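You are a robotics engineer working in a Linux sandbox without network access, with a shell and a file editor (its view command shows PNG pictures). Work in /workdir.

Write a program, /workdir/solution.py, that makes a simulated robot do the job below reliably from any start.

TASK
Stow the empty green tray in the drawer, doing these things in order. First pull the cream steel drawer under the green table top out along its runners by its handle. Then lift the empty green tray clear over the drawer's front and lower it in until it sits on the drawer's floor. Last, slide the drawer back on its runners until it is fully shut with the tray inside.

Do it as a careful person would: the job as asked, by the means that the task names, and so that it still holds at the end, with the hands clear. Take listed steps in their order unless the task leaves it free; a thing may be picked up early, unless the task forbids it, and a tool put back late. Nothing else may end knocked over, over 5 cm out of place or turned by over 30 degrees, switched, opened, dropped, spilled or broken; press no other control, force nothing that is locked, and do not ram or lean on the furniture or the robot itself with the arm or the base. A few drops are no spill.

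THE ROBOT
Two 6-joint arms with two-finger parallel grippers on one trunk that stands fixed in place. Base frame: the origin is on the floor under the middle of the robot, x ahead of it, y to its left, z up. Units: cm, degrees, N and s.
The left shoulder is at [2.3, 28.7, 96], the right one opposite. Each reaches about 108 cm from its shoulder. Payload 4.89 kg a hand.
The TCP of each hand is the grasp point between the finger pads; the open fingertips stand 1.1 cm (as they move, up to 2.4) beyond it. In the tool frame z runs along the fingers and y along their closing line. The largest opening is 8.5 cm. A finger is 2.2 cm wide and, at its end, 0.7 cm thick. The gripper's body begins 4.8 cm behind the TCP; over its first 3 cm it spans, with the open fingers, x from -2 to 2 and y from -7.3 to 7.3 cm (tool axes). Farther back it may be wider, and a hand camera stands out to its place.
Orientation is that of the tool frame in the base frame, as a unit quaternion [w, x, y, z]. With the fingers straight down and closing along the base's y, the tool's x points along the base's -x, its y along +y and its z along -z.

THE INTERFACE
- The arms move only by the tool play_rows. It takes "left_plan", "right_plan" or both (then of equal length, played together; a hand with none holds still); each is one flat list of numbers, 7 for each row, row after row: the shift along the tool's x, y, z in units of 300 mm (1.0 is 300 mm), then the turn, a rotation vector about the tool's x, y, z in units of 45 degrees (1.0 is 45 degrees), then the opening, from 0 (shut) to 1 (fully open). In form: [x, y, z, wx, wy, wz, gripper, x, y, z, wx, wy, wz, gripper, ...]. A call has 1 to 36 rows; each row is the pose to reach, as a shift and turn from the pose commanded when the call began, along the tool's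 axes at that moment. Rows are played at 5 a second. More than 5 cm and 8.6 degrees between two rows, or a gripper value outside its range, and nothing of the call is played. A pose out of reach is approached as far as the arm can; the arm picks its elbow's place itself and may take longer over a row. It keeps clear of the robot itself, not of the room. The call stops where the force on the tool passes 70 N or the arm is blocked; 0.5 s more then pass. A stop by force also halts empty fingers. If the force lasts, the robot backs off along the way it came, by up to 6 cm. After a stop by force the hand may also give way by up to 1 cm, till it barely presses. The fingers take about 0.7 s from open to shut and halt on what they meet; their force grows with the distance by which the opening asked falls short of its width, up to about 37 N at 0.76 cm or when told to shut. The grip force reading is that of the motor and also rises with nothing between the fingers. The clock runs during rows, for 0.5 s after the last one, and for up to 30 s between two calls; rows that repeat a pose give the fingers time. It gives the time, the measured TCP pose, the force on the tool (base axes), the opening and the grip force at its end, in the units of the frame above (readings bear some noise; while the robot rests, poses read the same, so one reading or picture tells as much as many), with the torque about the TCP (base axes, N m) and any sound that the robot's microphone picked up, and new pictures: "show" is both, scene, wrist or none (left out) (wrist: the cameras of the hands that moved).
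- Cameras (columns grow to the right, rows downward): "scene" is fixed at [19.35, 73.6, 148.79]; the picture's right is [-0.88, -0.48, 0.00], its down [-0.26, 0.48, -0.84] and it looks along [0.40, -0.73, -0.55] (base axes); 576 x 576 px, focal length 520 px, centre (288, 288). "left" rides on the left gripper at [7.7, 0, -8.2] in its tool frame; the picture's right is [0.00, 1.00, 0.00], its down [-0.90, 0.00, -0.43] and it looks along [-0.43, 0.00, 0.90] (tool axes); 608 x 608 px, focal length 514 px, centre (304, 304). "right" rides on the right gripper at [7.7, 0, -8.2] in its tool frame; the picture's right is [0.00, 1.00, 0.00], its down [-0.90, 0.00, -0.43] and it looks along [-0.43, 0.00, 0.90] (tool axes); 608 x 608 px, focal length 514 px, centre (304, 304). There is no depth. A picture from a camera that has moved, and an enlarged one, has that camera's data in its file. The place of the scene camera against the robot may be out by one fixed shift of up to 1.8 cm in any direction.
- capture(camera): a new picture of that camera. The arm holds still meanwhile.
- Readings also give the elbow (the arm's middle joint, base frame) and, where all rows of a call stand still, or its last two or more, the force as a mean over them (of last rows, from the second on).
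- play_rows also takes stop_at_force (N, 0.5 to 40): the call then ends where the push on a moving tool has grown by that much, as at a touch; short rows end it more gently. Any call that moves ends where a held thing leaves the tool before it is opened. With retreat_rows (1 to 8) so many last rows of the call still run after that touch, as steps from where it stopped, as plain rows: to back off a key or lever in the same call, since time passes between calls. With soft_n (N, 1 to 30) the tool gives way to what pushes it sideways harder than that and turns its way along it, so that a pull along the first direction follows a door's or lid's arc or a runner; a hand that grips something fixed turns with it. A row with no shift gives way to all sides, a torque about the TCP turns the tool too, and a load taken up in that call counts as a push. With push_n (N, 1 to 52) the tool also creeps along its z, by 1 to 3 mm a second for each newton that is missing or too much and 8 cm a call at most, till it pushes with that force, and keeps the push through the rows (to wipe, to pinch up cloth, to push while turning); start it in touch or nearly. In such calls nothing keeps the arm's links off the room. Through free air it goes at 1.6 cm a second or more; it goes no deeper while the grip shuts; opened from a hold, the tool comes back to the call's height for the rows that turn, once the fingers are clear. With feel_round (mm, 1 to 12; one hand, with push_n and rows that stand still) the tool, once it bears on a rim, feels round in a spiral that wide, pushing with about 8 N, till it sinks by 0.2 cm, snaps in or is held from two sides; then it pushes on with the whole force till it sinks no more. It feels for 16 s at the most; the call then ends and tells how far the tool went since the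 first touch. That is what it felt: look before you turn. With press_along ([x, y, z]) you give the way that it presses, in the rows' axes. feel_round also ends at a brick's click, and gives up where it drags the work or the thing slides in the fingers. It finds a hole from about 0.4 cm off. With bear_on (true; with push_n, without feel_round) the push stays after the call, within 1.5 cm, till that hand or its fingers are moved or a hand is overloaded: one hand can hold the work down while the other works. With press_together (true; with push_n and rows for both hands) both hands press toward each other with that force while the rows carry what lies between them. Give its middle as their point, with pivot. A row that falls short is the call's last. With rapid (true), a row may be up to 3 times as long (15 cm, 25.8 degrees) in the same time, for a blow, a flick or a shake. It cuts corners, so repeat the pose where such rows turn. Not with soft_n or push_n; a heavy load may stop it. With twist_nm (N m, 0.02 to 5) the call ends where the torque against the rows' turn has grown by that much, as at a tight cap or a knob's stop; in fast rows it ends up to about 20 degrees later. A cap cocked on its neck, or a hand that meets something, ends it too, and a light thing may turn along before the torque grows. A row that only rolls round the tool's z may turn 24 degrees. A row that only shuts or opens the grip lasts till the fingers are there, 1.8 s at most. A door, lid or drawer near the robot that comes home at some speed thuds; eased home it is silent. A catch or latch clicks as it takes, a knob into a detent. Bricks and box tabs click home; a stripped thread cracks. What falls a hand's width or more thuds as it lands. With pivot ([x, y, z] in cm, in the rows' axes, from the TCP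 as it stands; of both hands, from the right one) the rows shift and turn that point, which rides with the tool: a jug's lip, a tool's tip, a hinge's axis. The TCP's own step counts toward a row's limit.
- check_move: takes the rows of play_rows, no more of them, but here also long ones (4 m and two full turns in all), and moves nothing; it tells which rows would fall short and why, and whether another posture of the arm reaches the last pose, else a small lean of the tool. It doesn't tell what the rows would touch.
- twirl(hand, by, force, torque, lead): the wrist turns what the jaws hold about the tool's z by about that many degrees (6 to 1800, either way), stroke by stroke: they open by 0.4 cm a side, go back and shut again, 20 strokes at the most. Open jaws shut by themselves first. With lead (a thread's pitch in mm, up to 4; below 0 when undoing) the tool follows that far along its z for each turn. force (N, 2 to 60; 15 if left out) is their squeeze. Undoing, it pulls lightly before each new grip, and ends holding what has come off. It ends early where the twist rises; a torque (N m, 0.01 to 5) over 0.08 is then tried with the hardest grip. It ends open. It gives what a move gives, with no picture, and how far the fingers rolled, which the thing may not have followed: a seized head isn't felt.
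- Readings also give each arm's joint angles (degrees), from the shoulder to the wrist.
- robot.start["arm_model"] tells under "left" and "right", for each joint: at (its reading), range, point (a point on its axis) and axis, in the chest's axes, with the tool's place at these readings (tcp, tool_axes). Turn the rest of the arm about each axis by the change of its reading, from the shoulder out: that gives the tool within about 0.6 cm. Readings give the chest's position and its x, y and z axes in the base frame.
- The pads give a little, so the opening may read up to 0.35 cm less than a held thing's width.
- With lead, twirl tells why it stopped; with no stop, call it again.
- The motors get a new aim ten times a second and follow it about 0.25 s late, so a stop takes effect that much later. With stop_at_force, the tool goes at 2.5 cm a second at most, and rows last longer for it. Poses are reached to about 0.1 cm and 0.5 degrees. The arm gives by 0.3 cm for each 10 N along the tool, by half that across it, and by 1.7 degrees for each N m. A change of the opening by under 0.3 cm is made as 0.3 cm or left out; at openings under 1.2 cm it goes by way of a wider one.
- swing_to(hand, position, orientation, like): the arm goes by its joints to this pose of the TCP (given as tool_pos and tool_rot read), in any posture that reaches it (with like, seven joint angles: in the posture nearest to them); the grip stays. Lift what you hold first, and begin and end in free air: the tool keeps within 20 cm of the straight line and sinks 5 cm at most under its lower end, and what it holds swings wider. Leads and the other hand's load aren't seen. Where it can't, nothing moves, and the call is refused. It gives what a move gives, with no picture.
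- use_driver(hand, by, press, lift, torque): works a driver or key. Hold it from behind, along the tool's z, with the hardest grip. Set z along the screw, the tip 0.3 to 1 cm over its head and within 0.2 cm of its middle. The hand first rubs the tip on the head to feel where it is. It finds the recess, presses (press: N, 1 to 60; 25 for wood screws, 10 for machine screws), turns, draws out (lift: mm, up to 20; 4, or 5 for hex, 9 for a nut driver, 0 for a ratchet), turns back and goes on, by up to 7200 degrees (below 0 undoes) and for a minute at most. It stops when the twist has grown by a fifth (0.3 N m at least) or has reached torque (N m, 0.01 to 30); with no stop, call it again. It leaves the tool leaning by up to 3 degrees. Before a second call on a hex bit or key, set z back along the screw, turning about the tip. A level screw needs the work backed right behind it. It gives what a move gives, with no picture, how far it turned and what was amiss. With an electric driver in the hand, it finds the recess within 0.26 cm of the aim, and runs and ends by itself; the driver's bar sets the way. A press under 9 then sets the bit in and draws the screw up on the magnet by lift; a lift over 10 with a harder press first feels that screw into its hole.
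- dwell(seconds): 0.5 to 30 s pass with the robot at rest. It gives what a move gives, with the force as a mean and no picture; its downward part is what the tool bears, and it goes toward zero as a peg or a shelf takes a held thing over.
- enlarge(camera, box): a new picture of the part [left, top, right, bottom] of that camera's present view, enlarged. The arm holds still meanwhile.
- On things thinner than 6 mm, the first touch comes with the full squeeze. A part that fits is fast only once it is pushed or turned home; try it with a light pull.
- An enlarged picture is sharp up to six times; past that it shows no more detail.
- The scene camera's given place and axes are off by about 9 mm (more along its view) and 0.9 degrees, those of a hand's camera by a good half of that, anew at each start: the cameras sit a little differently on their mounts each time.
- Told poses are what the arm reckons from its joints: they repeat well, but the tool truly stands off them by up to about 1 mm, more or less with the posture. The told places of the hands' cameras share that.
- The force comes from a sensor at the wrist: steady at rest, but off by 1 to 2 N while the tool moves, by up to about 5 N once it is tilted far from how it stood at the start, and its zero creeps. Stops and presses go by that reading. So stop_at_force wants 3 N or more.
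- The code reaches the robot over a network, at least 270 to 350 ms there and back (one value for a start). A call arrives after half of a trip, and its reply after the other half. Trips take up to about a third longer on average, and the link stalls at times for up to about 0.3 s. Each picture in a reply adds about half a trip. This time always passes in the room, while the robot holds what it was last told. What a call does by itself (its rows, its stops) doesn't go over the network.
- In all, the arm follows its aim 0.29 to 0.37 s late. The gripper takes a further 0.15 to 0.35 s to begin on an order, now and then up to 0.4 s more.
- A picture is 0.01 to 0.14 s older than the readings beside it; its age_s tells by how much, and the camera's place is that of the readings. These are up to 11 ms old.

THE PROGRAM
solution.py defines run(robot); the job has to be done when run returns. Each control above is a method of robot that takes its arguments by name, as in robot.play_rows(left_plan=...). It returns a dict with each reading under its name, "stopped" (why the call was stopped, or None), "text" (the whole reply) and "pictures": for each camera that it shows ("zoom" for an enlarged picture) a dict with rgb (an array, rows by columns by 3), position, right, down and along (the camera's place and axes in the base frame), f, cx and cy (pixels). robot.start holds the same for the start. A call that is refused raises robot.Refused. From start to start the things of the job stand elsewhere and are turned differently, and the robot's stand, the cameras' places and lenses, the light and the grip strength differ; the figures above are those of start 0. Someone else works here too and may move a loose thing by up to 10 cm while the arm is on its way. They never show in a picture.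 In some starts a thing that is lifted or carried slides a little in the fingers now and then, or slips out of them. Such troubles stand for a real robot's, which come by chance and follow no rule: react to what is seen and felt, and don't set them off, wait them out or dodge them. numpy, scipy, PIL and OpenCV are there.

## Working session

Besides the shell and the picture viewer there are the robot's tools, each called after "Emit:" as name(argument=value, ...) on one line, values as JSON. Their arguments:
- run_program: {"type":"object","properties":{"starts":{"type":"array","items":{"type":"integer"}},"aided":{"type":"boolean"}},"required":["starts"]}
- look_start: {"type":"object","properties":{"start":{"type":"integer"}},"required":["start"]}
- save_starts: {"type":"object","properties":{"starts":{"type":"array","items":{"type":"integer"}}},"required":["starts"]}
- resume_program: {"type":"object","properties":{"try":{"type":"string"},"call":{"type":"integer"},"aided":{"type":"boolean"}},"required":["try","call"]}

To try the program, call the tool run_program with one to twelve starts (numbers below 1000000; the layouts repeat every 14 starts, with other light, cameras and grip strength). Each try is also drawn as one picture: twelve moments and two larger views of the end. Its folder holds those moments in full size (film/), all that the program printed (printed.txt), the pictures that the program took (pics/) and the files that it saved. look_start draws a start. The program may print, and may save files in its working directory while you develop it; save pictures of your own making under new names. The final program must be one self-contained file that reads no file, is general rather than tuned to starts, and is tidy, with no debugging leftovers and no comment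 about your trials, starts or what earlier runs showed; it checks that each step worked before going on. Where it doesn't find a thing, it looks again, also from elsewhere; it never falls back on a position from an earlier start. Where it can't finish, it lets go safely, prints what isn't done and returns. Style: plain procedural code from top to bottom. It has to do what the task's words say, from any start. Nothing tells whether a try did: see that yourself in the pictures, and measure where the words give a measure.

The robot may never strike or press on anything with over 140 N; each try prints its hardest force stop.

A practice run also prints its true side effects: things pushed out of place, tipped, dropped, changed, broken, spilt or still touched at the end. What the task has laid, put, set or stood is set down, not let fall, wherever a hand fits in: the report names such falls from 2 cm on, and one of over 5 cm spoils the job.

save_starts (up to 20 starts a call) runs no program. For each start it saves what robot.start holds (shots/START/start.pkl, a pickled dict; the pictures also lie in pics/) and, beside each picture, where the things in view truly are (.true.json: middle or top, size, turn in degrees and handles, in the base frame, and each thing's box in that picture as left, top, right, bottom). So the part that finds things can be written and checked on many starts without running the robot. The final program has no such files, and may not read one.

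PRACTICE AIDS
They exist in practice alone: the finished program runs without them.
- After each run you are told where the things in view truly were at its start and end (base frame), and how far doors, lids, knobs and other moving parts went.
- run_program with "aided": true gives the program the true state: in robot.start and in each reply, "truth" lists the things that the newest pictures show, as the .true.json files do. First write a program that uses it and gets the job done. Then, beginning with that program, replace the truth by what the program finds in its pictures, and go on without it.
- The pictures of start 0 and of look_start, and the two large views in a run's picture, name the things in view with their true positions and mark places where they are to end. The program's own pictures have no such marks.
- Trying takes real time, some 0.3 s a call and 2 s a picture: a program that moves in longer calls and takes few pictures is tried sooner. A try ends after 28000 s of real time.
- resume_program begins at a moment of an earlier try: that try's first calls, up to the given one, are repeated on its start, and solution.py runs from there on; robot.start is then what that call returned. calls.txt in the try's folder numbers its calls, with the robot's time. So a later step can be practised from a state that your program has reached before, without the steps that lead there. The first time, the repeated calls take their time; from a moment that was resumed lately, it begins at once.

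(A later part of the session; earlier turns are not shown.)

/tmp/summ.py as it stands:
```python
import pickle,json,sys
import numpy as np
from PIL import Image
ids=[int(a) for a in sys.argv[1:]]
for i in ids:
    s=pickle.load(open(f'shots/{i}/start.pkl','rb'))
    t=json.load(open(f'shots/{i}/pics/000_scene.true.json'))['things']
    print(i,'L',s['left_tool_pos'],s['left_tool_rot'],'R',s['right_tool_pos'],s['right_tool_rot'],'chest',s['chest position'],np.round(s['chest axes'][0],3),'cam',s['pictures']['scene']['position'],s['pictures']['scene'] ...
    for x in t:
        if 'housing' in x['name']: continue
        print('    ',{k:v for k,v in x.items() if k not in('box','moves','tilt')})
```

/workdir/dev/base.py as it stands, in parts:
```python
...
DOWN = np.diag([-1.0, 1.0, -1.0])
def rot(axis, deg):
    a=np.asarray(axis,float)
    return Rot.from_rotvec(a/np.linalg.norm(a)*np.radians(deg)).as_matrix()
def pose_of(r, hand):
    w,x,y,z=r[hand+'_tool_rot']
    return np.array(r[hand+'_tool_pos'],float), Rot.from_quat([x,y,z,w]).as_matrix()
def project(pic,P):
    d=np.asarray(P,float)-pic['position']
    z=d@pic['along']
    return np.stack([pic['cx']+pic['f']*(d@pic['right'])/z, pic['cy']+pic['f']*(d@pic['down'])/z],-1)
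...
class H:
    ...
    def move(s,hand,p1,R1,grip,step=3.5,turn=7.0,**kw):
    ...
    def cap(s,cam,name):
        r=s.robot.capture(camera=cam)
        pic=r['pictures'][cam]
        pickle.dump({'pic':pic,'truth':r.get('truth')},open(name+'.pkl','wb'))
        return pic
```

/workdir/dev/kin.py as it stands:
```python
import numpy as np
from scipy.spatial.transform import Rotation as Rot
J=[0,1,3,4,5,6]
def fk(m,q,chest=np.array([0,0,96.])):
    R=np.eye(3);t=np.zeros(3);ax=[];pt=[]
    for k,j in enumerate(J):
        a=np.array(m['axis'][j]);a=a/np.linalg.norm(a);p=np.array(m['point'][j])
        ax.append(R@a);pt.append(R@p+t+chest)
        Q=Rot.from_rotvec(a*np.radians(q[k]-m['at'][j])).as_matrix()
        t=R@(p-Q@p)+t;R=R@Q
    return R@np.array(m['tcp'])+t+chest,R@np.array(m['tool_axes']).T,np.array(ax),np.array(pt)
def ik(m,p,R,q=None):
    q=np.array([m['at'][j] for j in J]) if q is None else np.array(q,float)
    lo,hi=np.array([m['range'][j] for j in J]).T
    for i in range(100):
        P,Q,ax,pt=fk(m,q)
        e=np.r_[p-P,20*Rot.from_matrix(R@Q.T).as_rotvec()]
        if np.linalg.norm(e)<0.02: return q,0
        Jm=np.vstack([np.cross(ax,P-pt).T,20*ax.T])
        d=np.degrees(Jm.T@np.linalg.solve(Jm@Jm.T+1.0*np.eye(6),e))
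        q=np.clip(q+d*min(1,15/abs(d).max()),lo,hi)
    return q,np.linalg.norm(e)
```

```bash
cd /workdir; python3 /tmp/summ.py 14 15 16 17 28 29 | cut -c1-200; cd dev; python3 - <<'E'
from base import *
np.set_printoptions(precision=0,suppress=True)
def hsv(c):
    h=cv2.cvtColor(np.float32(c).reshape(1,1,3)/255,cv2.COLOR_RGB2HSV)[0,0]; return np.array([h[0],h[1]*100,h[2]*255])
def samp(pic,P):
    uv=project(pic,P).astype(int)
    if not(3<uv[0]<pic['rgb'].shape[1]-4 and 3<uv[1]<pic['rgb'].shape[0]-4): return np.zeros(3)
    return pic['rgb'][uv[1]-3:uv[1]+4,uv[0]-3:uv[0]+4].reshape(-1,3).mean(0)
for i in range(34):
    s=pickle.load(open(f'../shots/{i}/start.pkl','rb'))
    T={t['name']:t for t in json.load(open(f'../shots/{i}/pics/000_scene.true.json'))['things']}
    tr=np.array(T['nozzle tray']['centre']);hd=np.array(T['moulding table tool drawer']['handles'][0])
    L,R,S=[s['pictures'][k] for k in('left','right','scene')]
    print(i,'table L',hsv(samp(L,[hd[0]+7,s['left_tool_pos'][1],80])),'S',hsv(samp(S,[hd[0]+7,tr[1],80])),'tray L',hsv(samp(L,tr-[3,0,1.5])),'S',hsv(samp(S,tr-[0,0,1.5])),'cream R',hsv(samp(R,hd+[4,-11,0])),'floor',hsv(R['rgb'][40:80,300:400].reshape(-1,3).mean(0)),'noise',round(float(np.std(np.diff(R['rgb'][40:80,300:400,1].astype(float)))),1),round(float(np.std(np.diff(L['rgb'][40:80,300:400,1].astype(float)))),1))
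E
```

```text
14 L [54.65, 12.55, 107.01] [0.0, -0.001, 1.0, 0.0] R [57.91, -46.56, 108.36] [0.001, -0.001, 1.0, 0.0] chest [0.01, -0.0, 96.01] [1. 0. 0.] cam [-12.19  88.95 157.56] [ 0.5944 -0.6457 -0.4794] 791.3 
     {'name': 'moulding table tool drawer', 'centre': [90.5, -21.0, 64.9], 'handles': [[67.5, -21.0, 67.0]], 'axis': [-1.0, 0.0, 0.0], 'now': 0.0, 'shut_open': [0.0, 36.0]}
     {'name': 'nozzle tray', 'centre': [92.1, 22.8, 82.2], 'size': [20.0, 16.0, 4.5], 'yaw': 62.0, 'foot_top_z': [80.0, 84.5]}
15 L [54.98, 10.83, 112.45] [0.0, -0.001, 1.0, 0.0] R [53.6, -40.84, 105.39] [0.001, 0.0, 1.0, 0.001] chest [0.0, 0.02, 96.0] [1. 0. 0.] cam [ 11.3   63.76 150.98] [ 0.5585 -0.6042 -0.5683] 747.5 513.
     {'name': 'moulding table tool drawer', 'centre': [90.5, -21.0, 64.9], 'handles': [[67.5, -21.0, 67.0]], 'axis': [-1.0, 0.0, 0.0], 'now': 0.0, 'shut_open': [0.0, 36.0]}
     {'name': 'nozzle tray', 'centre': [87.4, 22.8, 82.2], 'size': [20.0, 16.0, 4.5], 'yaw': -80.0, 'foot_top_z': [80.0, 84.5]}
16 L [56.95, 18.98, 105.26] [0.0, 0.0, 1.0, 0.0] R [55.46, -40.54, 107.26] [0.0, 0.0, 1.0, 0.0] chest [-0.01, 0.01, 96.01] [1. 0. 0.] cam [ 43.98  75.77 152.83] [ 0.2741 -0.7401 -0.6141] 519.6 513.6
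     {'name': 'moulding table tool drawer', 'centre': [100.5, -21.0, 64.9], 'handles': [[77.5, -21.0, 67.0]], 'axis': [-1.0, 0.0, 0.0], 'now': 0.0, 'shut_open': [0.0, 36.0]}
     {'name': 'nozzle tray', 'centre': [102.9, 22.2, 82.2], 'size': [20.0, 16.0, 4.5], 'yaw': -118.0, 'foot_top_z': [80.0, 84.5]}
17 L [55.1, 10.18, 110.08] [0.0, 0.0, 1.0, 0.0] R [60.3, -48.18, 107.91] [0.0, -0.001, 1.0, -0.002] chest [0.01, 0.01, 96.0] [1. 0. 0.] cam [ 38.45  72.2  141.15] [ 0.33   -0.7968 -0.5061] 511.3 513.6
     {'name': 'moulding table tool drawer', 'centre': [100.5, -26.0, 64.9], 'handles': [[77.5, -26.0, 67.0]], 'axis': [-1.0, 0.0, 0.0], 'now': 0.0, 'shut_open': [0.0, 36.0]}
     {'name': 'nozzle tray', 'centre': [103.5, 14.4, 82.2], 'size': [20.0, 16.0, 4.5], 'yaw': 38.0, 'foot_top_z': [80.0, 84.5]}
28 L [53.49, 16.85, 107.96] [0.0, 0.0, 1.0, -0.001] R [56.52, -35.79, 108.65] [0.0, 0.0, 1.0, 0.0] chest [0.01, -0.01, 95.98] [1. 0. 0.] cam [-24.23 -99.62 213.55] [ 0.4824  0.5558 -0.677 ] 791.3 513.
     {'name': 'moulding table tool drawer', 'centre': [90.5, -21.0, 64.9], 'handles': [[67.5, -21.0, 67.0]], 'axis': [-1.0, 0.0, 0.0], 'now': 0.0, 'shut_open': [0.0, 36.0]}
     {'name': 'nozzle tray', 'centre': [92.1, 22.8, 82.2], 'size': [20.0, 16.0, 4.5], 'yaw': 62.0, 'foot_top_z': [80.0, 84.5]}
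29 L [55.54, 7.75, 110.75] [0.0, 0.0, 1.0, 0.0] R [60.6, -36.63, 112.63] [0.002, -0.001, 1.0, -0.002] chest [0.01, -0.0, 96.0] [1. 0. 0.] cam [ 33.84  73.2  156.01] [ 0.2451 -0.6892 -0.6819] 545.3 513
     {'name': 'moulding table tool drawer', 'centre': [90.5, -21.0, 64.9], 'handles': [[67.5, -21.0, 67.0]], 'axis': [-1.0, 0.0, 0.0], 'now': 0.0, 'shut_open': [0.0, 36.0]}
     {'name': 'nozzle tray', 'centre': [87.4, 22.8, 82.2], 'size': [20.0, 16.0, 4.5], 'yaw': -80.0, 'foot_top_z': [80.0, 84.5]}
0 table L [152.  72.  78.] S [149.  64.  71.] tray L [137.  75. 107.] S [137.  81. 102.] cream R [ 55.  19. 121.] floor [ 76.   3. 108.] noise 0.8 0.9
1 table L [154.  70.  78.] S [150.  46.  75.] tray L [139.  77. 102.] S [137.  71. 103.] cream R [ 63.  14. 114.] floor [194.   4. 114.] noise 2.4 2.5
2 table L [152.  72.  84.] S [147.  60.  89.] tray L [136.  74. 107.] S [136.  70. 123.] cream R [ 63.  18. 117.] floor [156.   3. 125.] noise 2.5 1.3
3 table L [153.  74.  73.] S [146.  61.  78.] tray L [0. 0. 0.] S [136.  80. 106.] cream R [ 61.  18. 118.] floor [146.   2. 130.] noise 2.4 0.9
4 table L [153.  72.  85.] S [150.  59.  77.] tray L [138.  72. 127.] S [138.  82. 109.] cream R [ 78.  14. 137.] floor [198.   9. 132.] noise 2.4 1.1
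5 table L [152.  78.  69.] S [104.  30.  73.] tray L [137.  76.  92.] S [136.  75. 103.] cream R [ 65.  16. 134.] floor [187.   4. 121.] noise 2.3 1.0
6 table L [151.  71.  74.] S [167.   4.  52.] tray L [137.  76. 113.] S [200.  41. 198.] cream R [ 77.  18. 130.] floor [172.   7. 131.] noise 2.8 2.4
7 table L [150.  63.  76.] S [150.  67.  69.] tray L [137.  75. 111.] S [138.  80. 100.] cream R [ 69.  17. 127.] floor [177.   5. 123.] noise 1.3 0.9
8 table L [155.  74.  71.] S [152.  56.  89.] tray L [139.  76.  98.] S [138.  71. 123.] cream R [ 69.  16. 118.] floor [194.   6. 116.] noise 2.5 0.9
9 table L [153.  76.  76.] S [144.  44.  88.] tray L [0. 0. 0.] S [134.  71. 117.] cream R [ 67.  15. 117.] floor [198.   5. 125.] noise 0.8 2.3
10 table L [150.  74.  85.] S [211.   2.  26.] tray L [135.  73. 121.] S [137.  75.  94.] cream R [ 56.  19. 117.] floor [ 89.   2. 128.] noise 2.6 1.5
11 table L [157.  81.  78.] S [155.  74.  82.] tray L [140.  76. 111.] S [140.  79. 131.] cream R [ 53.  16. 131.] floor [235.   2. 129.] noise 0.8 2.8
12 table L [155.  70.  87.] S [149.  61.  90.] tray L [140.  75. 126.] S [139.  79. 128.] cream R [ 72.  13. 137.] floor [206.   8. 147.] noise 1.3 2.5
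13 table L [153.  73.  83.] S [150.  64.  67.] tray L [137.  73. 115.] S [137.  81.  95.] cream R [ 56.  16. 148.] floor [200.   4. 141.] noise 3.0 2.0
14 table L [152.  74.  94.] S [150.  63.  86.] tray L [136.  73. 128.] S [138.  81. 126.] cream R [ 92.  13. 137.] floor [195.  13. 138.] noise 1.7 1.8
15 table L [151.  77.  71.] S [143.  58.  77.] tray L [134.  68. 100.] S [134.  77. 106.] cream R [ 60.  18. 106.] floor [118.   2. 108.] noise 1.6 0.9
16 table L [149.  61.  76.] S [153.  64.  83.] tray L [0. 0. 0.] S [139.  79. 114.] cream R [ 64.  17. 123.] floor [174.   4. 118.] noise 1.1 2.7
17 table L [154.  70.  82.] S [152.  59.  83.] tray L [140.  76. 115.] S [140.  80. 111.] cream R [ 73.  15. 119.] floor [201.   9. 123.] noise 0.8 1.0
18 table L [150.  75.  76.] S [148.  67.  84.] tray L [136.  76.  99.] S [136.  80. 119.] cream R [ 61.  20. 119.] floor [ 94.   4. 129.] noise 1.0 1.4
19 table L [149.  71.  90.] S [141.  50.  71.] tray L [135.  74. 124.] S [134.  76.  97.] cream R [ 63.  20. 111.] floor [ 96.   5. 115.] noise 1.1 1.3
20 table L [147.  68.  85.] S [137.  52.  94.] tray L [135.  75. 126.] S [135.  75. 136.] cream R [ 67.  19. 131.] floor [138.   4. 140.] noise 1.8 2.3
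21 table L [155.  75.  82.] S [152.  41.  92.] tray L [138.  75. 119.] S [138.  73. 118.] cream R [ 57.  16. 124.] floor [207.   4. 125.] noise 1.3 0.9
22 table L [153.  71.  91.] S [151.  61.  78.] tray L [137.  73. 122.] S [137.  68. 119.] cream R [ 46.  22. 125.] floor [ 24.   5. 115.] noise 1.1 1.1
23 table L [157.  77.  93.] S [155.  70.  71.] tray L [141.  77. 126.] S [141.  84.  92.] cream R [114.  10. 119.] floor [208.  18. 139.] noise 2.4 1.3
24 table L [152.  74.  87.] S [153.  61.  89.] tray L [137.  75. 123.] S [139.  77. 129.] cream R [ 92.  14. 137.] floor [193.  12. 150.] noise 1.8 1.2
25 table L [149.  78.  75.] S [147.  52.  66.] tray L [134.  75. 119.] S [137.  75. 122.] cream R [ 70.  16. 126.] floor [174.   6. 121.] noise 2.0 2.2
26 table L [149.  61.  74.] S [151.  60.  77.] tray L [137.  74. 103.] S [139.  80. 111.] cream R [ 58.  16. 128.] floor [194.   1. 136.] noise 0.9 1.0
27 table L [153.  74.  77.] S [153.  63.  75.] tray L [141.  89.  79.] S [140.  81. 108.] cream R [ 74.  13. 112.] floor [206.   9. 119.] noise 1.8 0.8
28 table L [155.  73.  84.] S [151.  66.  73.] tray L [139.  75. 124.] S [138.  80. 104.] cream R [ 55.  18. 149.] floor [ 87.   1. 139.] noise 2.6 1.6
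29 table L [148.  69.  76.] S [115.  33.  77.] tray L [134.  71. 107.] S [134.  71. 101.] cream R [ 66.  19. 127.] floor [128.   4. 121.] noise 1.7 1.7
30 table L [153.  67.  77.] S [154.  58.  76.] tray L [0. 0. 0.] S [139.  75. 103.] cream R [101.  10. 111.] floor [208.  17. 123.] noise 1.0 2.4
31 table L [148.  73.  64.] S [146.  62.  74.] tray L [133.  74.  89.] S [136.  80. 103.] cream R [ 54.  23. 101.] floor [ 55.   5. 105.] noise 2.5 1.4
32 table L [152.  72.  81.] S [137.  23. 116.] tray L [138.  77. 111.] S [133.  64. 122.] cream R [ 72.  17. 121.] floor [176.   5. 120.] noise 2.8 1.9
33 table L [149.  69.  77.] S [150.  64.  68.] tray L [135.  72. 104.] S [137.  78.  91.] cream R [ 54.  18. 123.] floor [158.   1. 115.] noise 1.1 1.1
```

```bash
cd /workdir/dev; cat > plan0.py <<'E'
from base import *
from kin import *
import itertools
UP=np.array([0,0,1.])
def arm_shape(hand,p,R):
    side=1 if hand=='left' else -1
    foot=np.array([6,42*side,96.])
    W=p-24.2*R[:,2]
    d=W-foot
    head=np.arctan2(d[1],d[0])+side*np.arcsin(min(1,13.3/np.hypot(d[0],d[1])))
    a=np.array([-np.sin(head),np.cos(head),0])
    f=np.cross(R[:,2],a); f/=np.linalg.norm(f)
    w1=W-10*f+side*13.3*a
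    roll=np.degrees(np.arctan2(-R[:,1]@f,-R[:,0]@f))
    return 81.7-np.linalg.norm(w1-foot),roll,np.degrees(head),w1
if __name__=='__main__':
    np.set_printoptions(precision=1,suppress=True)
    s=pickle.load(open('../shots/0/start.pkl','rb'))
    rng=np.random.default_rng(0)
    for hand in('left','right'):
        m=s['arm_model'][hand]
        for i in range(5):
            q=np.array([rng.uniform(0,50),rng.uniform(30,70),rng.uniform(10,80),0,rng.uniform(60,120),rng.uniform(-170,170)]);q[3]=q[1]+q[2]+rng.uniform(-10,40)
            P,R,ax,pt=fk(m,q)
            print(q,arm_shape(hand,P,R),81.7-np.sqrt(42.5**2+39.2**2+2*42.5*39.2*np.cos(np.radians(q[2]))),pt[3])
    def best(c,yaw):
        out=[]
        for k,sd,tau,off,rho in itertools.product(range(4),(1,-1),(-40,-30,-20,-10,0,10,20,25),(0,2.5,-2.5,5,-5),(0,10,18)):
            n=rot(UP,yaw+90*k)[:,0]; t=np.cross(UP,n)*sd
            R=np.column_stack([t,np.cross(-UP,t),-UP])
            R=rot(np.cross(UP,n),rho)@R@rot([0,1,0],-tau)
            p=np.array([c[0],c[1],83.3])+n*((10,8)[k%2]-0.93)+t*off
            cost=abs(tau)*0.1+abs(off)*1.0+rho*0.3+(1 if k%2==0 else 0)
            out.append((cost,k,sd,tau,off,rho,p,R))
        out.sort(key=lambda o:o[0])
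        for o in out:
            sh=[arm_shape('left',o[6]+[0,0,h],o[7]) for h in (0,9)]
            if min(x[0] for x in sh)>1.0 and abs(sh[0][1])<168: return o[:6],round(sh[1][0],1),round(sh[0][1])
    for i in range(14):
        T={t['name']:t for t in json.load(open(f'../shots/{i}/pics/000_scene.true.json'))['things']}
        c=np.array(T['nozzle tray']['centre']);y=T['nozzle tray']['yaw']
        d=c-[6,42,c[2]];d/=np.linalg.norm(d)
        print(i,c,y,best(c,y),'|',best(c+5*d,y),'|',best(c+10*d,y))
E
python3 plan0.py
```

```text
[ 31.8  40.8  12.9  89.3  61.  106.5] (np.float64(0.4883706286839953), np.float64(106.59769383114063), np.float64(-31.935855201670343), array([ 56.4,  10.6, 151.4])) 0.5137490220397467 [ 56.   10.1 151.4]
[ 30.3  59.2  48.1  97.4 116.1 107.4] (np.float64(7.042112374381375), np.float64(107.4716648634731), np.float64(-30.399378791790717), array([ 69.8,   4.6, 106.2])) 7.0668350843704815 [ 69.5   4.1 106.2]
[ 42.9  31.3  61.1 109.5  70.5 123.5] (np.float64(11.289058425694847), np.float64(123.57017725674609), np.float64(-42.953377663132734), array([ 50.9,   0.2, 130.6])) 11.312396729045062 [ 50.4  -0.2 130.6]
[15.  46.9 12.  81.2 67.5 58. ] (np.float64(0.42350315362699575), np.float64(58.09587790926383), np.float64(-15.06422845419093), array([ 68.4,  25.2, 145.3])) 0.44551870241419067 [ 68.2  24.6 145.3]
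[ 30.8  45.3  79.8 147.7 118.9  63.1] (np.float64(18.968052252458598), np.float64(63.17454809127877), np.float64(-30.847886778133635), array([ 59.5,  10.1, 103.3])) 18.989015282614673 [ 59.2   9.5 103.3]
[ 34.4  45.6  19.5  70.5 103.3   8.6] (np.float64(1.1567438233161056), np.float64(-8.69333808599296), np.float64(34.50156869290132), array([ 60.3,  -4.7, 142.3])) 1.1729236038798945 [ 59.9  -4.2 142.3]
[ 24.3  65.6  75.4 147.1  81.5  24.3] (np.float64(16.990712944050472), np.float64(-24.39681568825525), np.float64(24.37536032284588), array([ 63.8, -15.8,  83.1])) 17.018169704431955 [ 63.5 -15.3  83.1]
[ 29.7  43.5  37.4 102.1 113.4 -92.8] (np.float64(4.296660557272688), np.float64(92.7004987215862), np.float64(29.78805042399399), array([ 65. ,  -8.2, 133. ])) 4.308730425881421 [ 64.7  -7.7 133. ]
[  4.2  63.3  65.1 121.3  74.4 128. ] (np.float64(12.785364916884959), np.float64(-128.07243377842792), np.float64(4.273540220983929), array([ 74.5, -36.9,  90.7])) 12.809174607840504 [ 74.5 -36.3  90.7]
[ 16.8  36.   41.5  70.1 107.8 -91.6] (np.float64(5.283866074298416), np.float64(91.5090811369388), np.float64(16.883393310181376), array([ 66.6, -23.6, 138.8])) 5.296499815766879 [ 66.4 -23.  138.8]
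0 [92.1 22.8 82.2] 62.0 ((0.0, 1, 1, 0, 0, 0), np.float64(8.4), 64) | ((0.0, 1, 1, 0, 0, 0), np.float64(3.6), 64) | ((2.0, 1, 1, 20, 0, 0), np.float64(1.2), 69)
1 [87.4 22.8 82.2] -80.0 ((0.0, 3, 1, 0, 0, 0), np.float64(12.6), 105) | ((0.0, 3, 1, 0, 0, 0), np.float64(7.7), 106) | ((0.0, 3, 1, 0, 0, 0), np.float64(2.8), 106)
2 [102.9  22.2  82.2] -118.0 ((2.5, 3, 1, 25, 0, 0), np.float64(1.3), 68) | ((5.0, 0, 1, -40, 0, 0), np.float64(3.6), 162) | ((7.5, 0, 1, -40, -2.5, 0), np.float64(1.0), 162)
3 [103.5  14.4  82.2] 38.0 ((2.5, 1, 1, 25, 0, 0), np.float64(1.1), 45) | ((5.0, 2, 1, -40, 0, 0), np.float64(2.3), 142) | ((10.0, 2, 1, -40, -5, 0), np.float64(1.3), 140)
4 [96.2 15.  82.2] -121.0 ((0.0, 3, 1, 0, 0, 0), np.float64(2.7), 66) | ((3.0, 0, 1, -20, 0, 0), np.float64(1.4), 162) | ((5.0, 0, 1, -40, 0, 0), np.float64(3.1), 165)
5 [96.1 25.  82.2] 144.0 ((0.0, 1, 1, 0, 0, 0), np.float64(1.2), 150) | ((1.0, 0, 1, 0, 0, 0), np.float64(1.5), 54) | ((2.5, 1, -1, 25, 0, 0), np.float64(1.2), -30)
6 [97.9 17.8 82.2] 11.0 ((1.0, 1, 1, 10, 0, 0), np.float64(2.1), 14) | ((2.0, 1, 1, 20, 0, 0), np.float64(1.0), 15) | ((4.0, 1, -1, -40, 0, 0), np.float64(2.1), -167)
7 [94.2 15.9 82.2] -155.0 ((0.0, 3, 1, 0, 0, 0), np.float64(2.6), 29) | ((1.0, 3, 1, 10, 0, 0), np.float64(1.2), 31) | ((2.5, 3, 1, 25, 0, 0), np.float64(1.0), 31)
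8 [98.1 17.8 82.2] 45.0 ((1.0, 1, 1, 10, 0, 0), np.float64(3.3), 51) | ((2.5, 1, 1, 25, 0, 0), np.float64(1.7), 52) | ((5.0, 2, 1, -40, 0, 0), np.float64(3.3), 148)
9 [100.3  16.6  82.2] -37.0 ((2.0, 2, 1, 10, 0, 0), np.float64(2.6), 59) | ((3.0, 3, 1, -30, 0, 0), np.float64(1.8), 154) | ((6.5, 3, 1, -40, -2.5, 0), np.float64(2.0), 156)
10 [97.6 16.8 82.2] -115.0 ((0.0, 3, 1, 0, 0, 0), np.float64(2.0), 71) | ((3.0, 3, 1, 0, 0, 10), np.float64(1.5), 71) | ((6.5, 0, 1, -30, -2.5, 0), np.float64(1.1), 168)
11 [87.9 11.7 82.2] 52.0 ((0.0, 1, 1, 0, 0, 0), np.float64(9.2), 61) | ((0.0, 1, 1, 0, 0, 0), np.float64(4.4), 62) | ((2.0, 1, 1, 20, 0, 0), np.float64(2.4), 66)
12 [98.3 19.4 82.2] -116.0 ((0.0, 3, 1, 0, 0, 0), np.float64(1.9), 68) | ((3.0, 3, 1, 0, 0, 10), np.float64(1.4), 68) | ((5.0, 0, 1, -40, 0, 0), np.float64(2.0), 167)
13 [96.3 15.3 82.2] 82.0 ((0.0, 1, 1, 0, 0, 0), np.float64(2.8), 90) | ((3.0, 1, 1, 0, 0, 10), np.float64(2.4), 91) | ((6.3999999999999995, 1, 1, -10, 0, 18), np.float64(1.3), 89)
```

```bash
cd /workdir; cat > dev/e4.py <<'E'
def run(robot):
    h=H(robot)
    T={t['name']:t for t in robot.start['truth']}
    hd=np.array(T['moulding table tool drawer']['handles'][0]); tr=np.array(T['nozzle tray']['centre'])
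    pickle.dump({k:v for k,v in robot.start.items()},open('start.pkl','wb'))
    O=lambda tilt,lean=-40:rot([0,1,0],-tilt)@rot([1,0,0],lean)@rot([0,0,1],90)@DOWN
    def aim(target,away,tilt,drop=0):
        R=rot([0,1,0],-tilt)@DOWN
        e=np.radians(tilt+25.5+drop)
        cam=target-away*np.array([np.sin(e),0,-np.cos(e)])
        return cam-R@[7.7,0,-8.2],R
    h.move('left',[70,20,112],rot([0,1,0],-15)@DOWN,1); h.cap('left','t1')
    h.move('left',*aim(tr,40,5,-8),1); h.cap('left','t2')
    h.move('left',[55,35,110],DOWN,1)
    h.move('right',[48,-22,112],DOWN,1); h.cap('right','v1')
    h.move('right',[66,-22,102],DOWN,1); h.cap('right','v2')
    h.move('right',*aim(hd,28,20,0),1); h.cap('right','v3')
    h.move('right',*aim(hd,25,45,8),1); h.cap('right','v4')
    R=O(45)
    h.move('right',hd-R[:,2]*10,R,0.5); h.cap('right','v5')
    h.move('right',hd-R[:,2]*0.7,R,0.5,step=1.5,stop_at_force=8); h.cap('right','v6')
    r=robot.play_rows(right_plan=[0,0,0,0,0,0,0]*7,soft_n=4); h.last=r
    p,R=pose_of(r,'right')
    h.move('right',p+[-3,0,0],R,0,step=0.5)
    p,R=pose_of(h.last,'right')
    h.move('right',p+[3.5,0,0],R,0,step=0.5)
E
cat dev/base.py dev/e4.py > solution.py
```

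```text
(no output)
```

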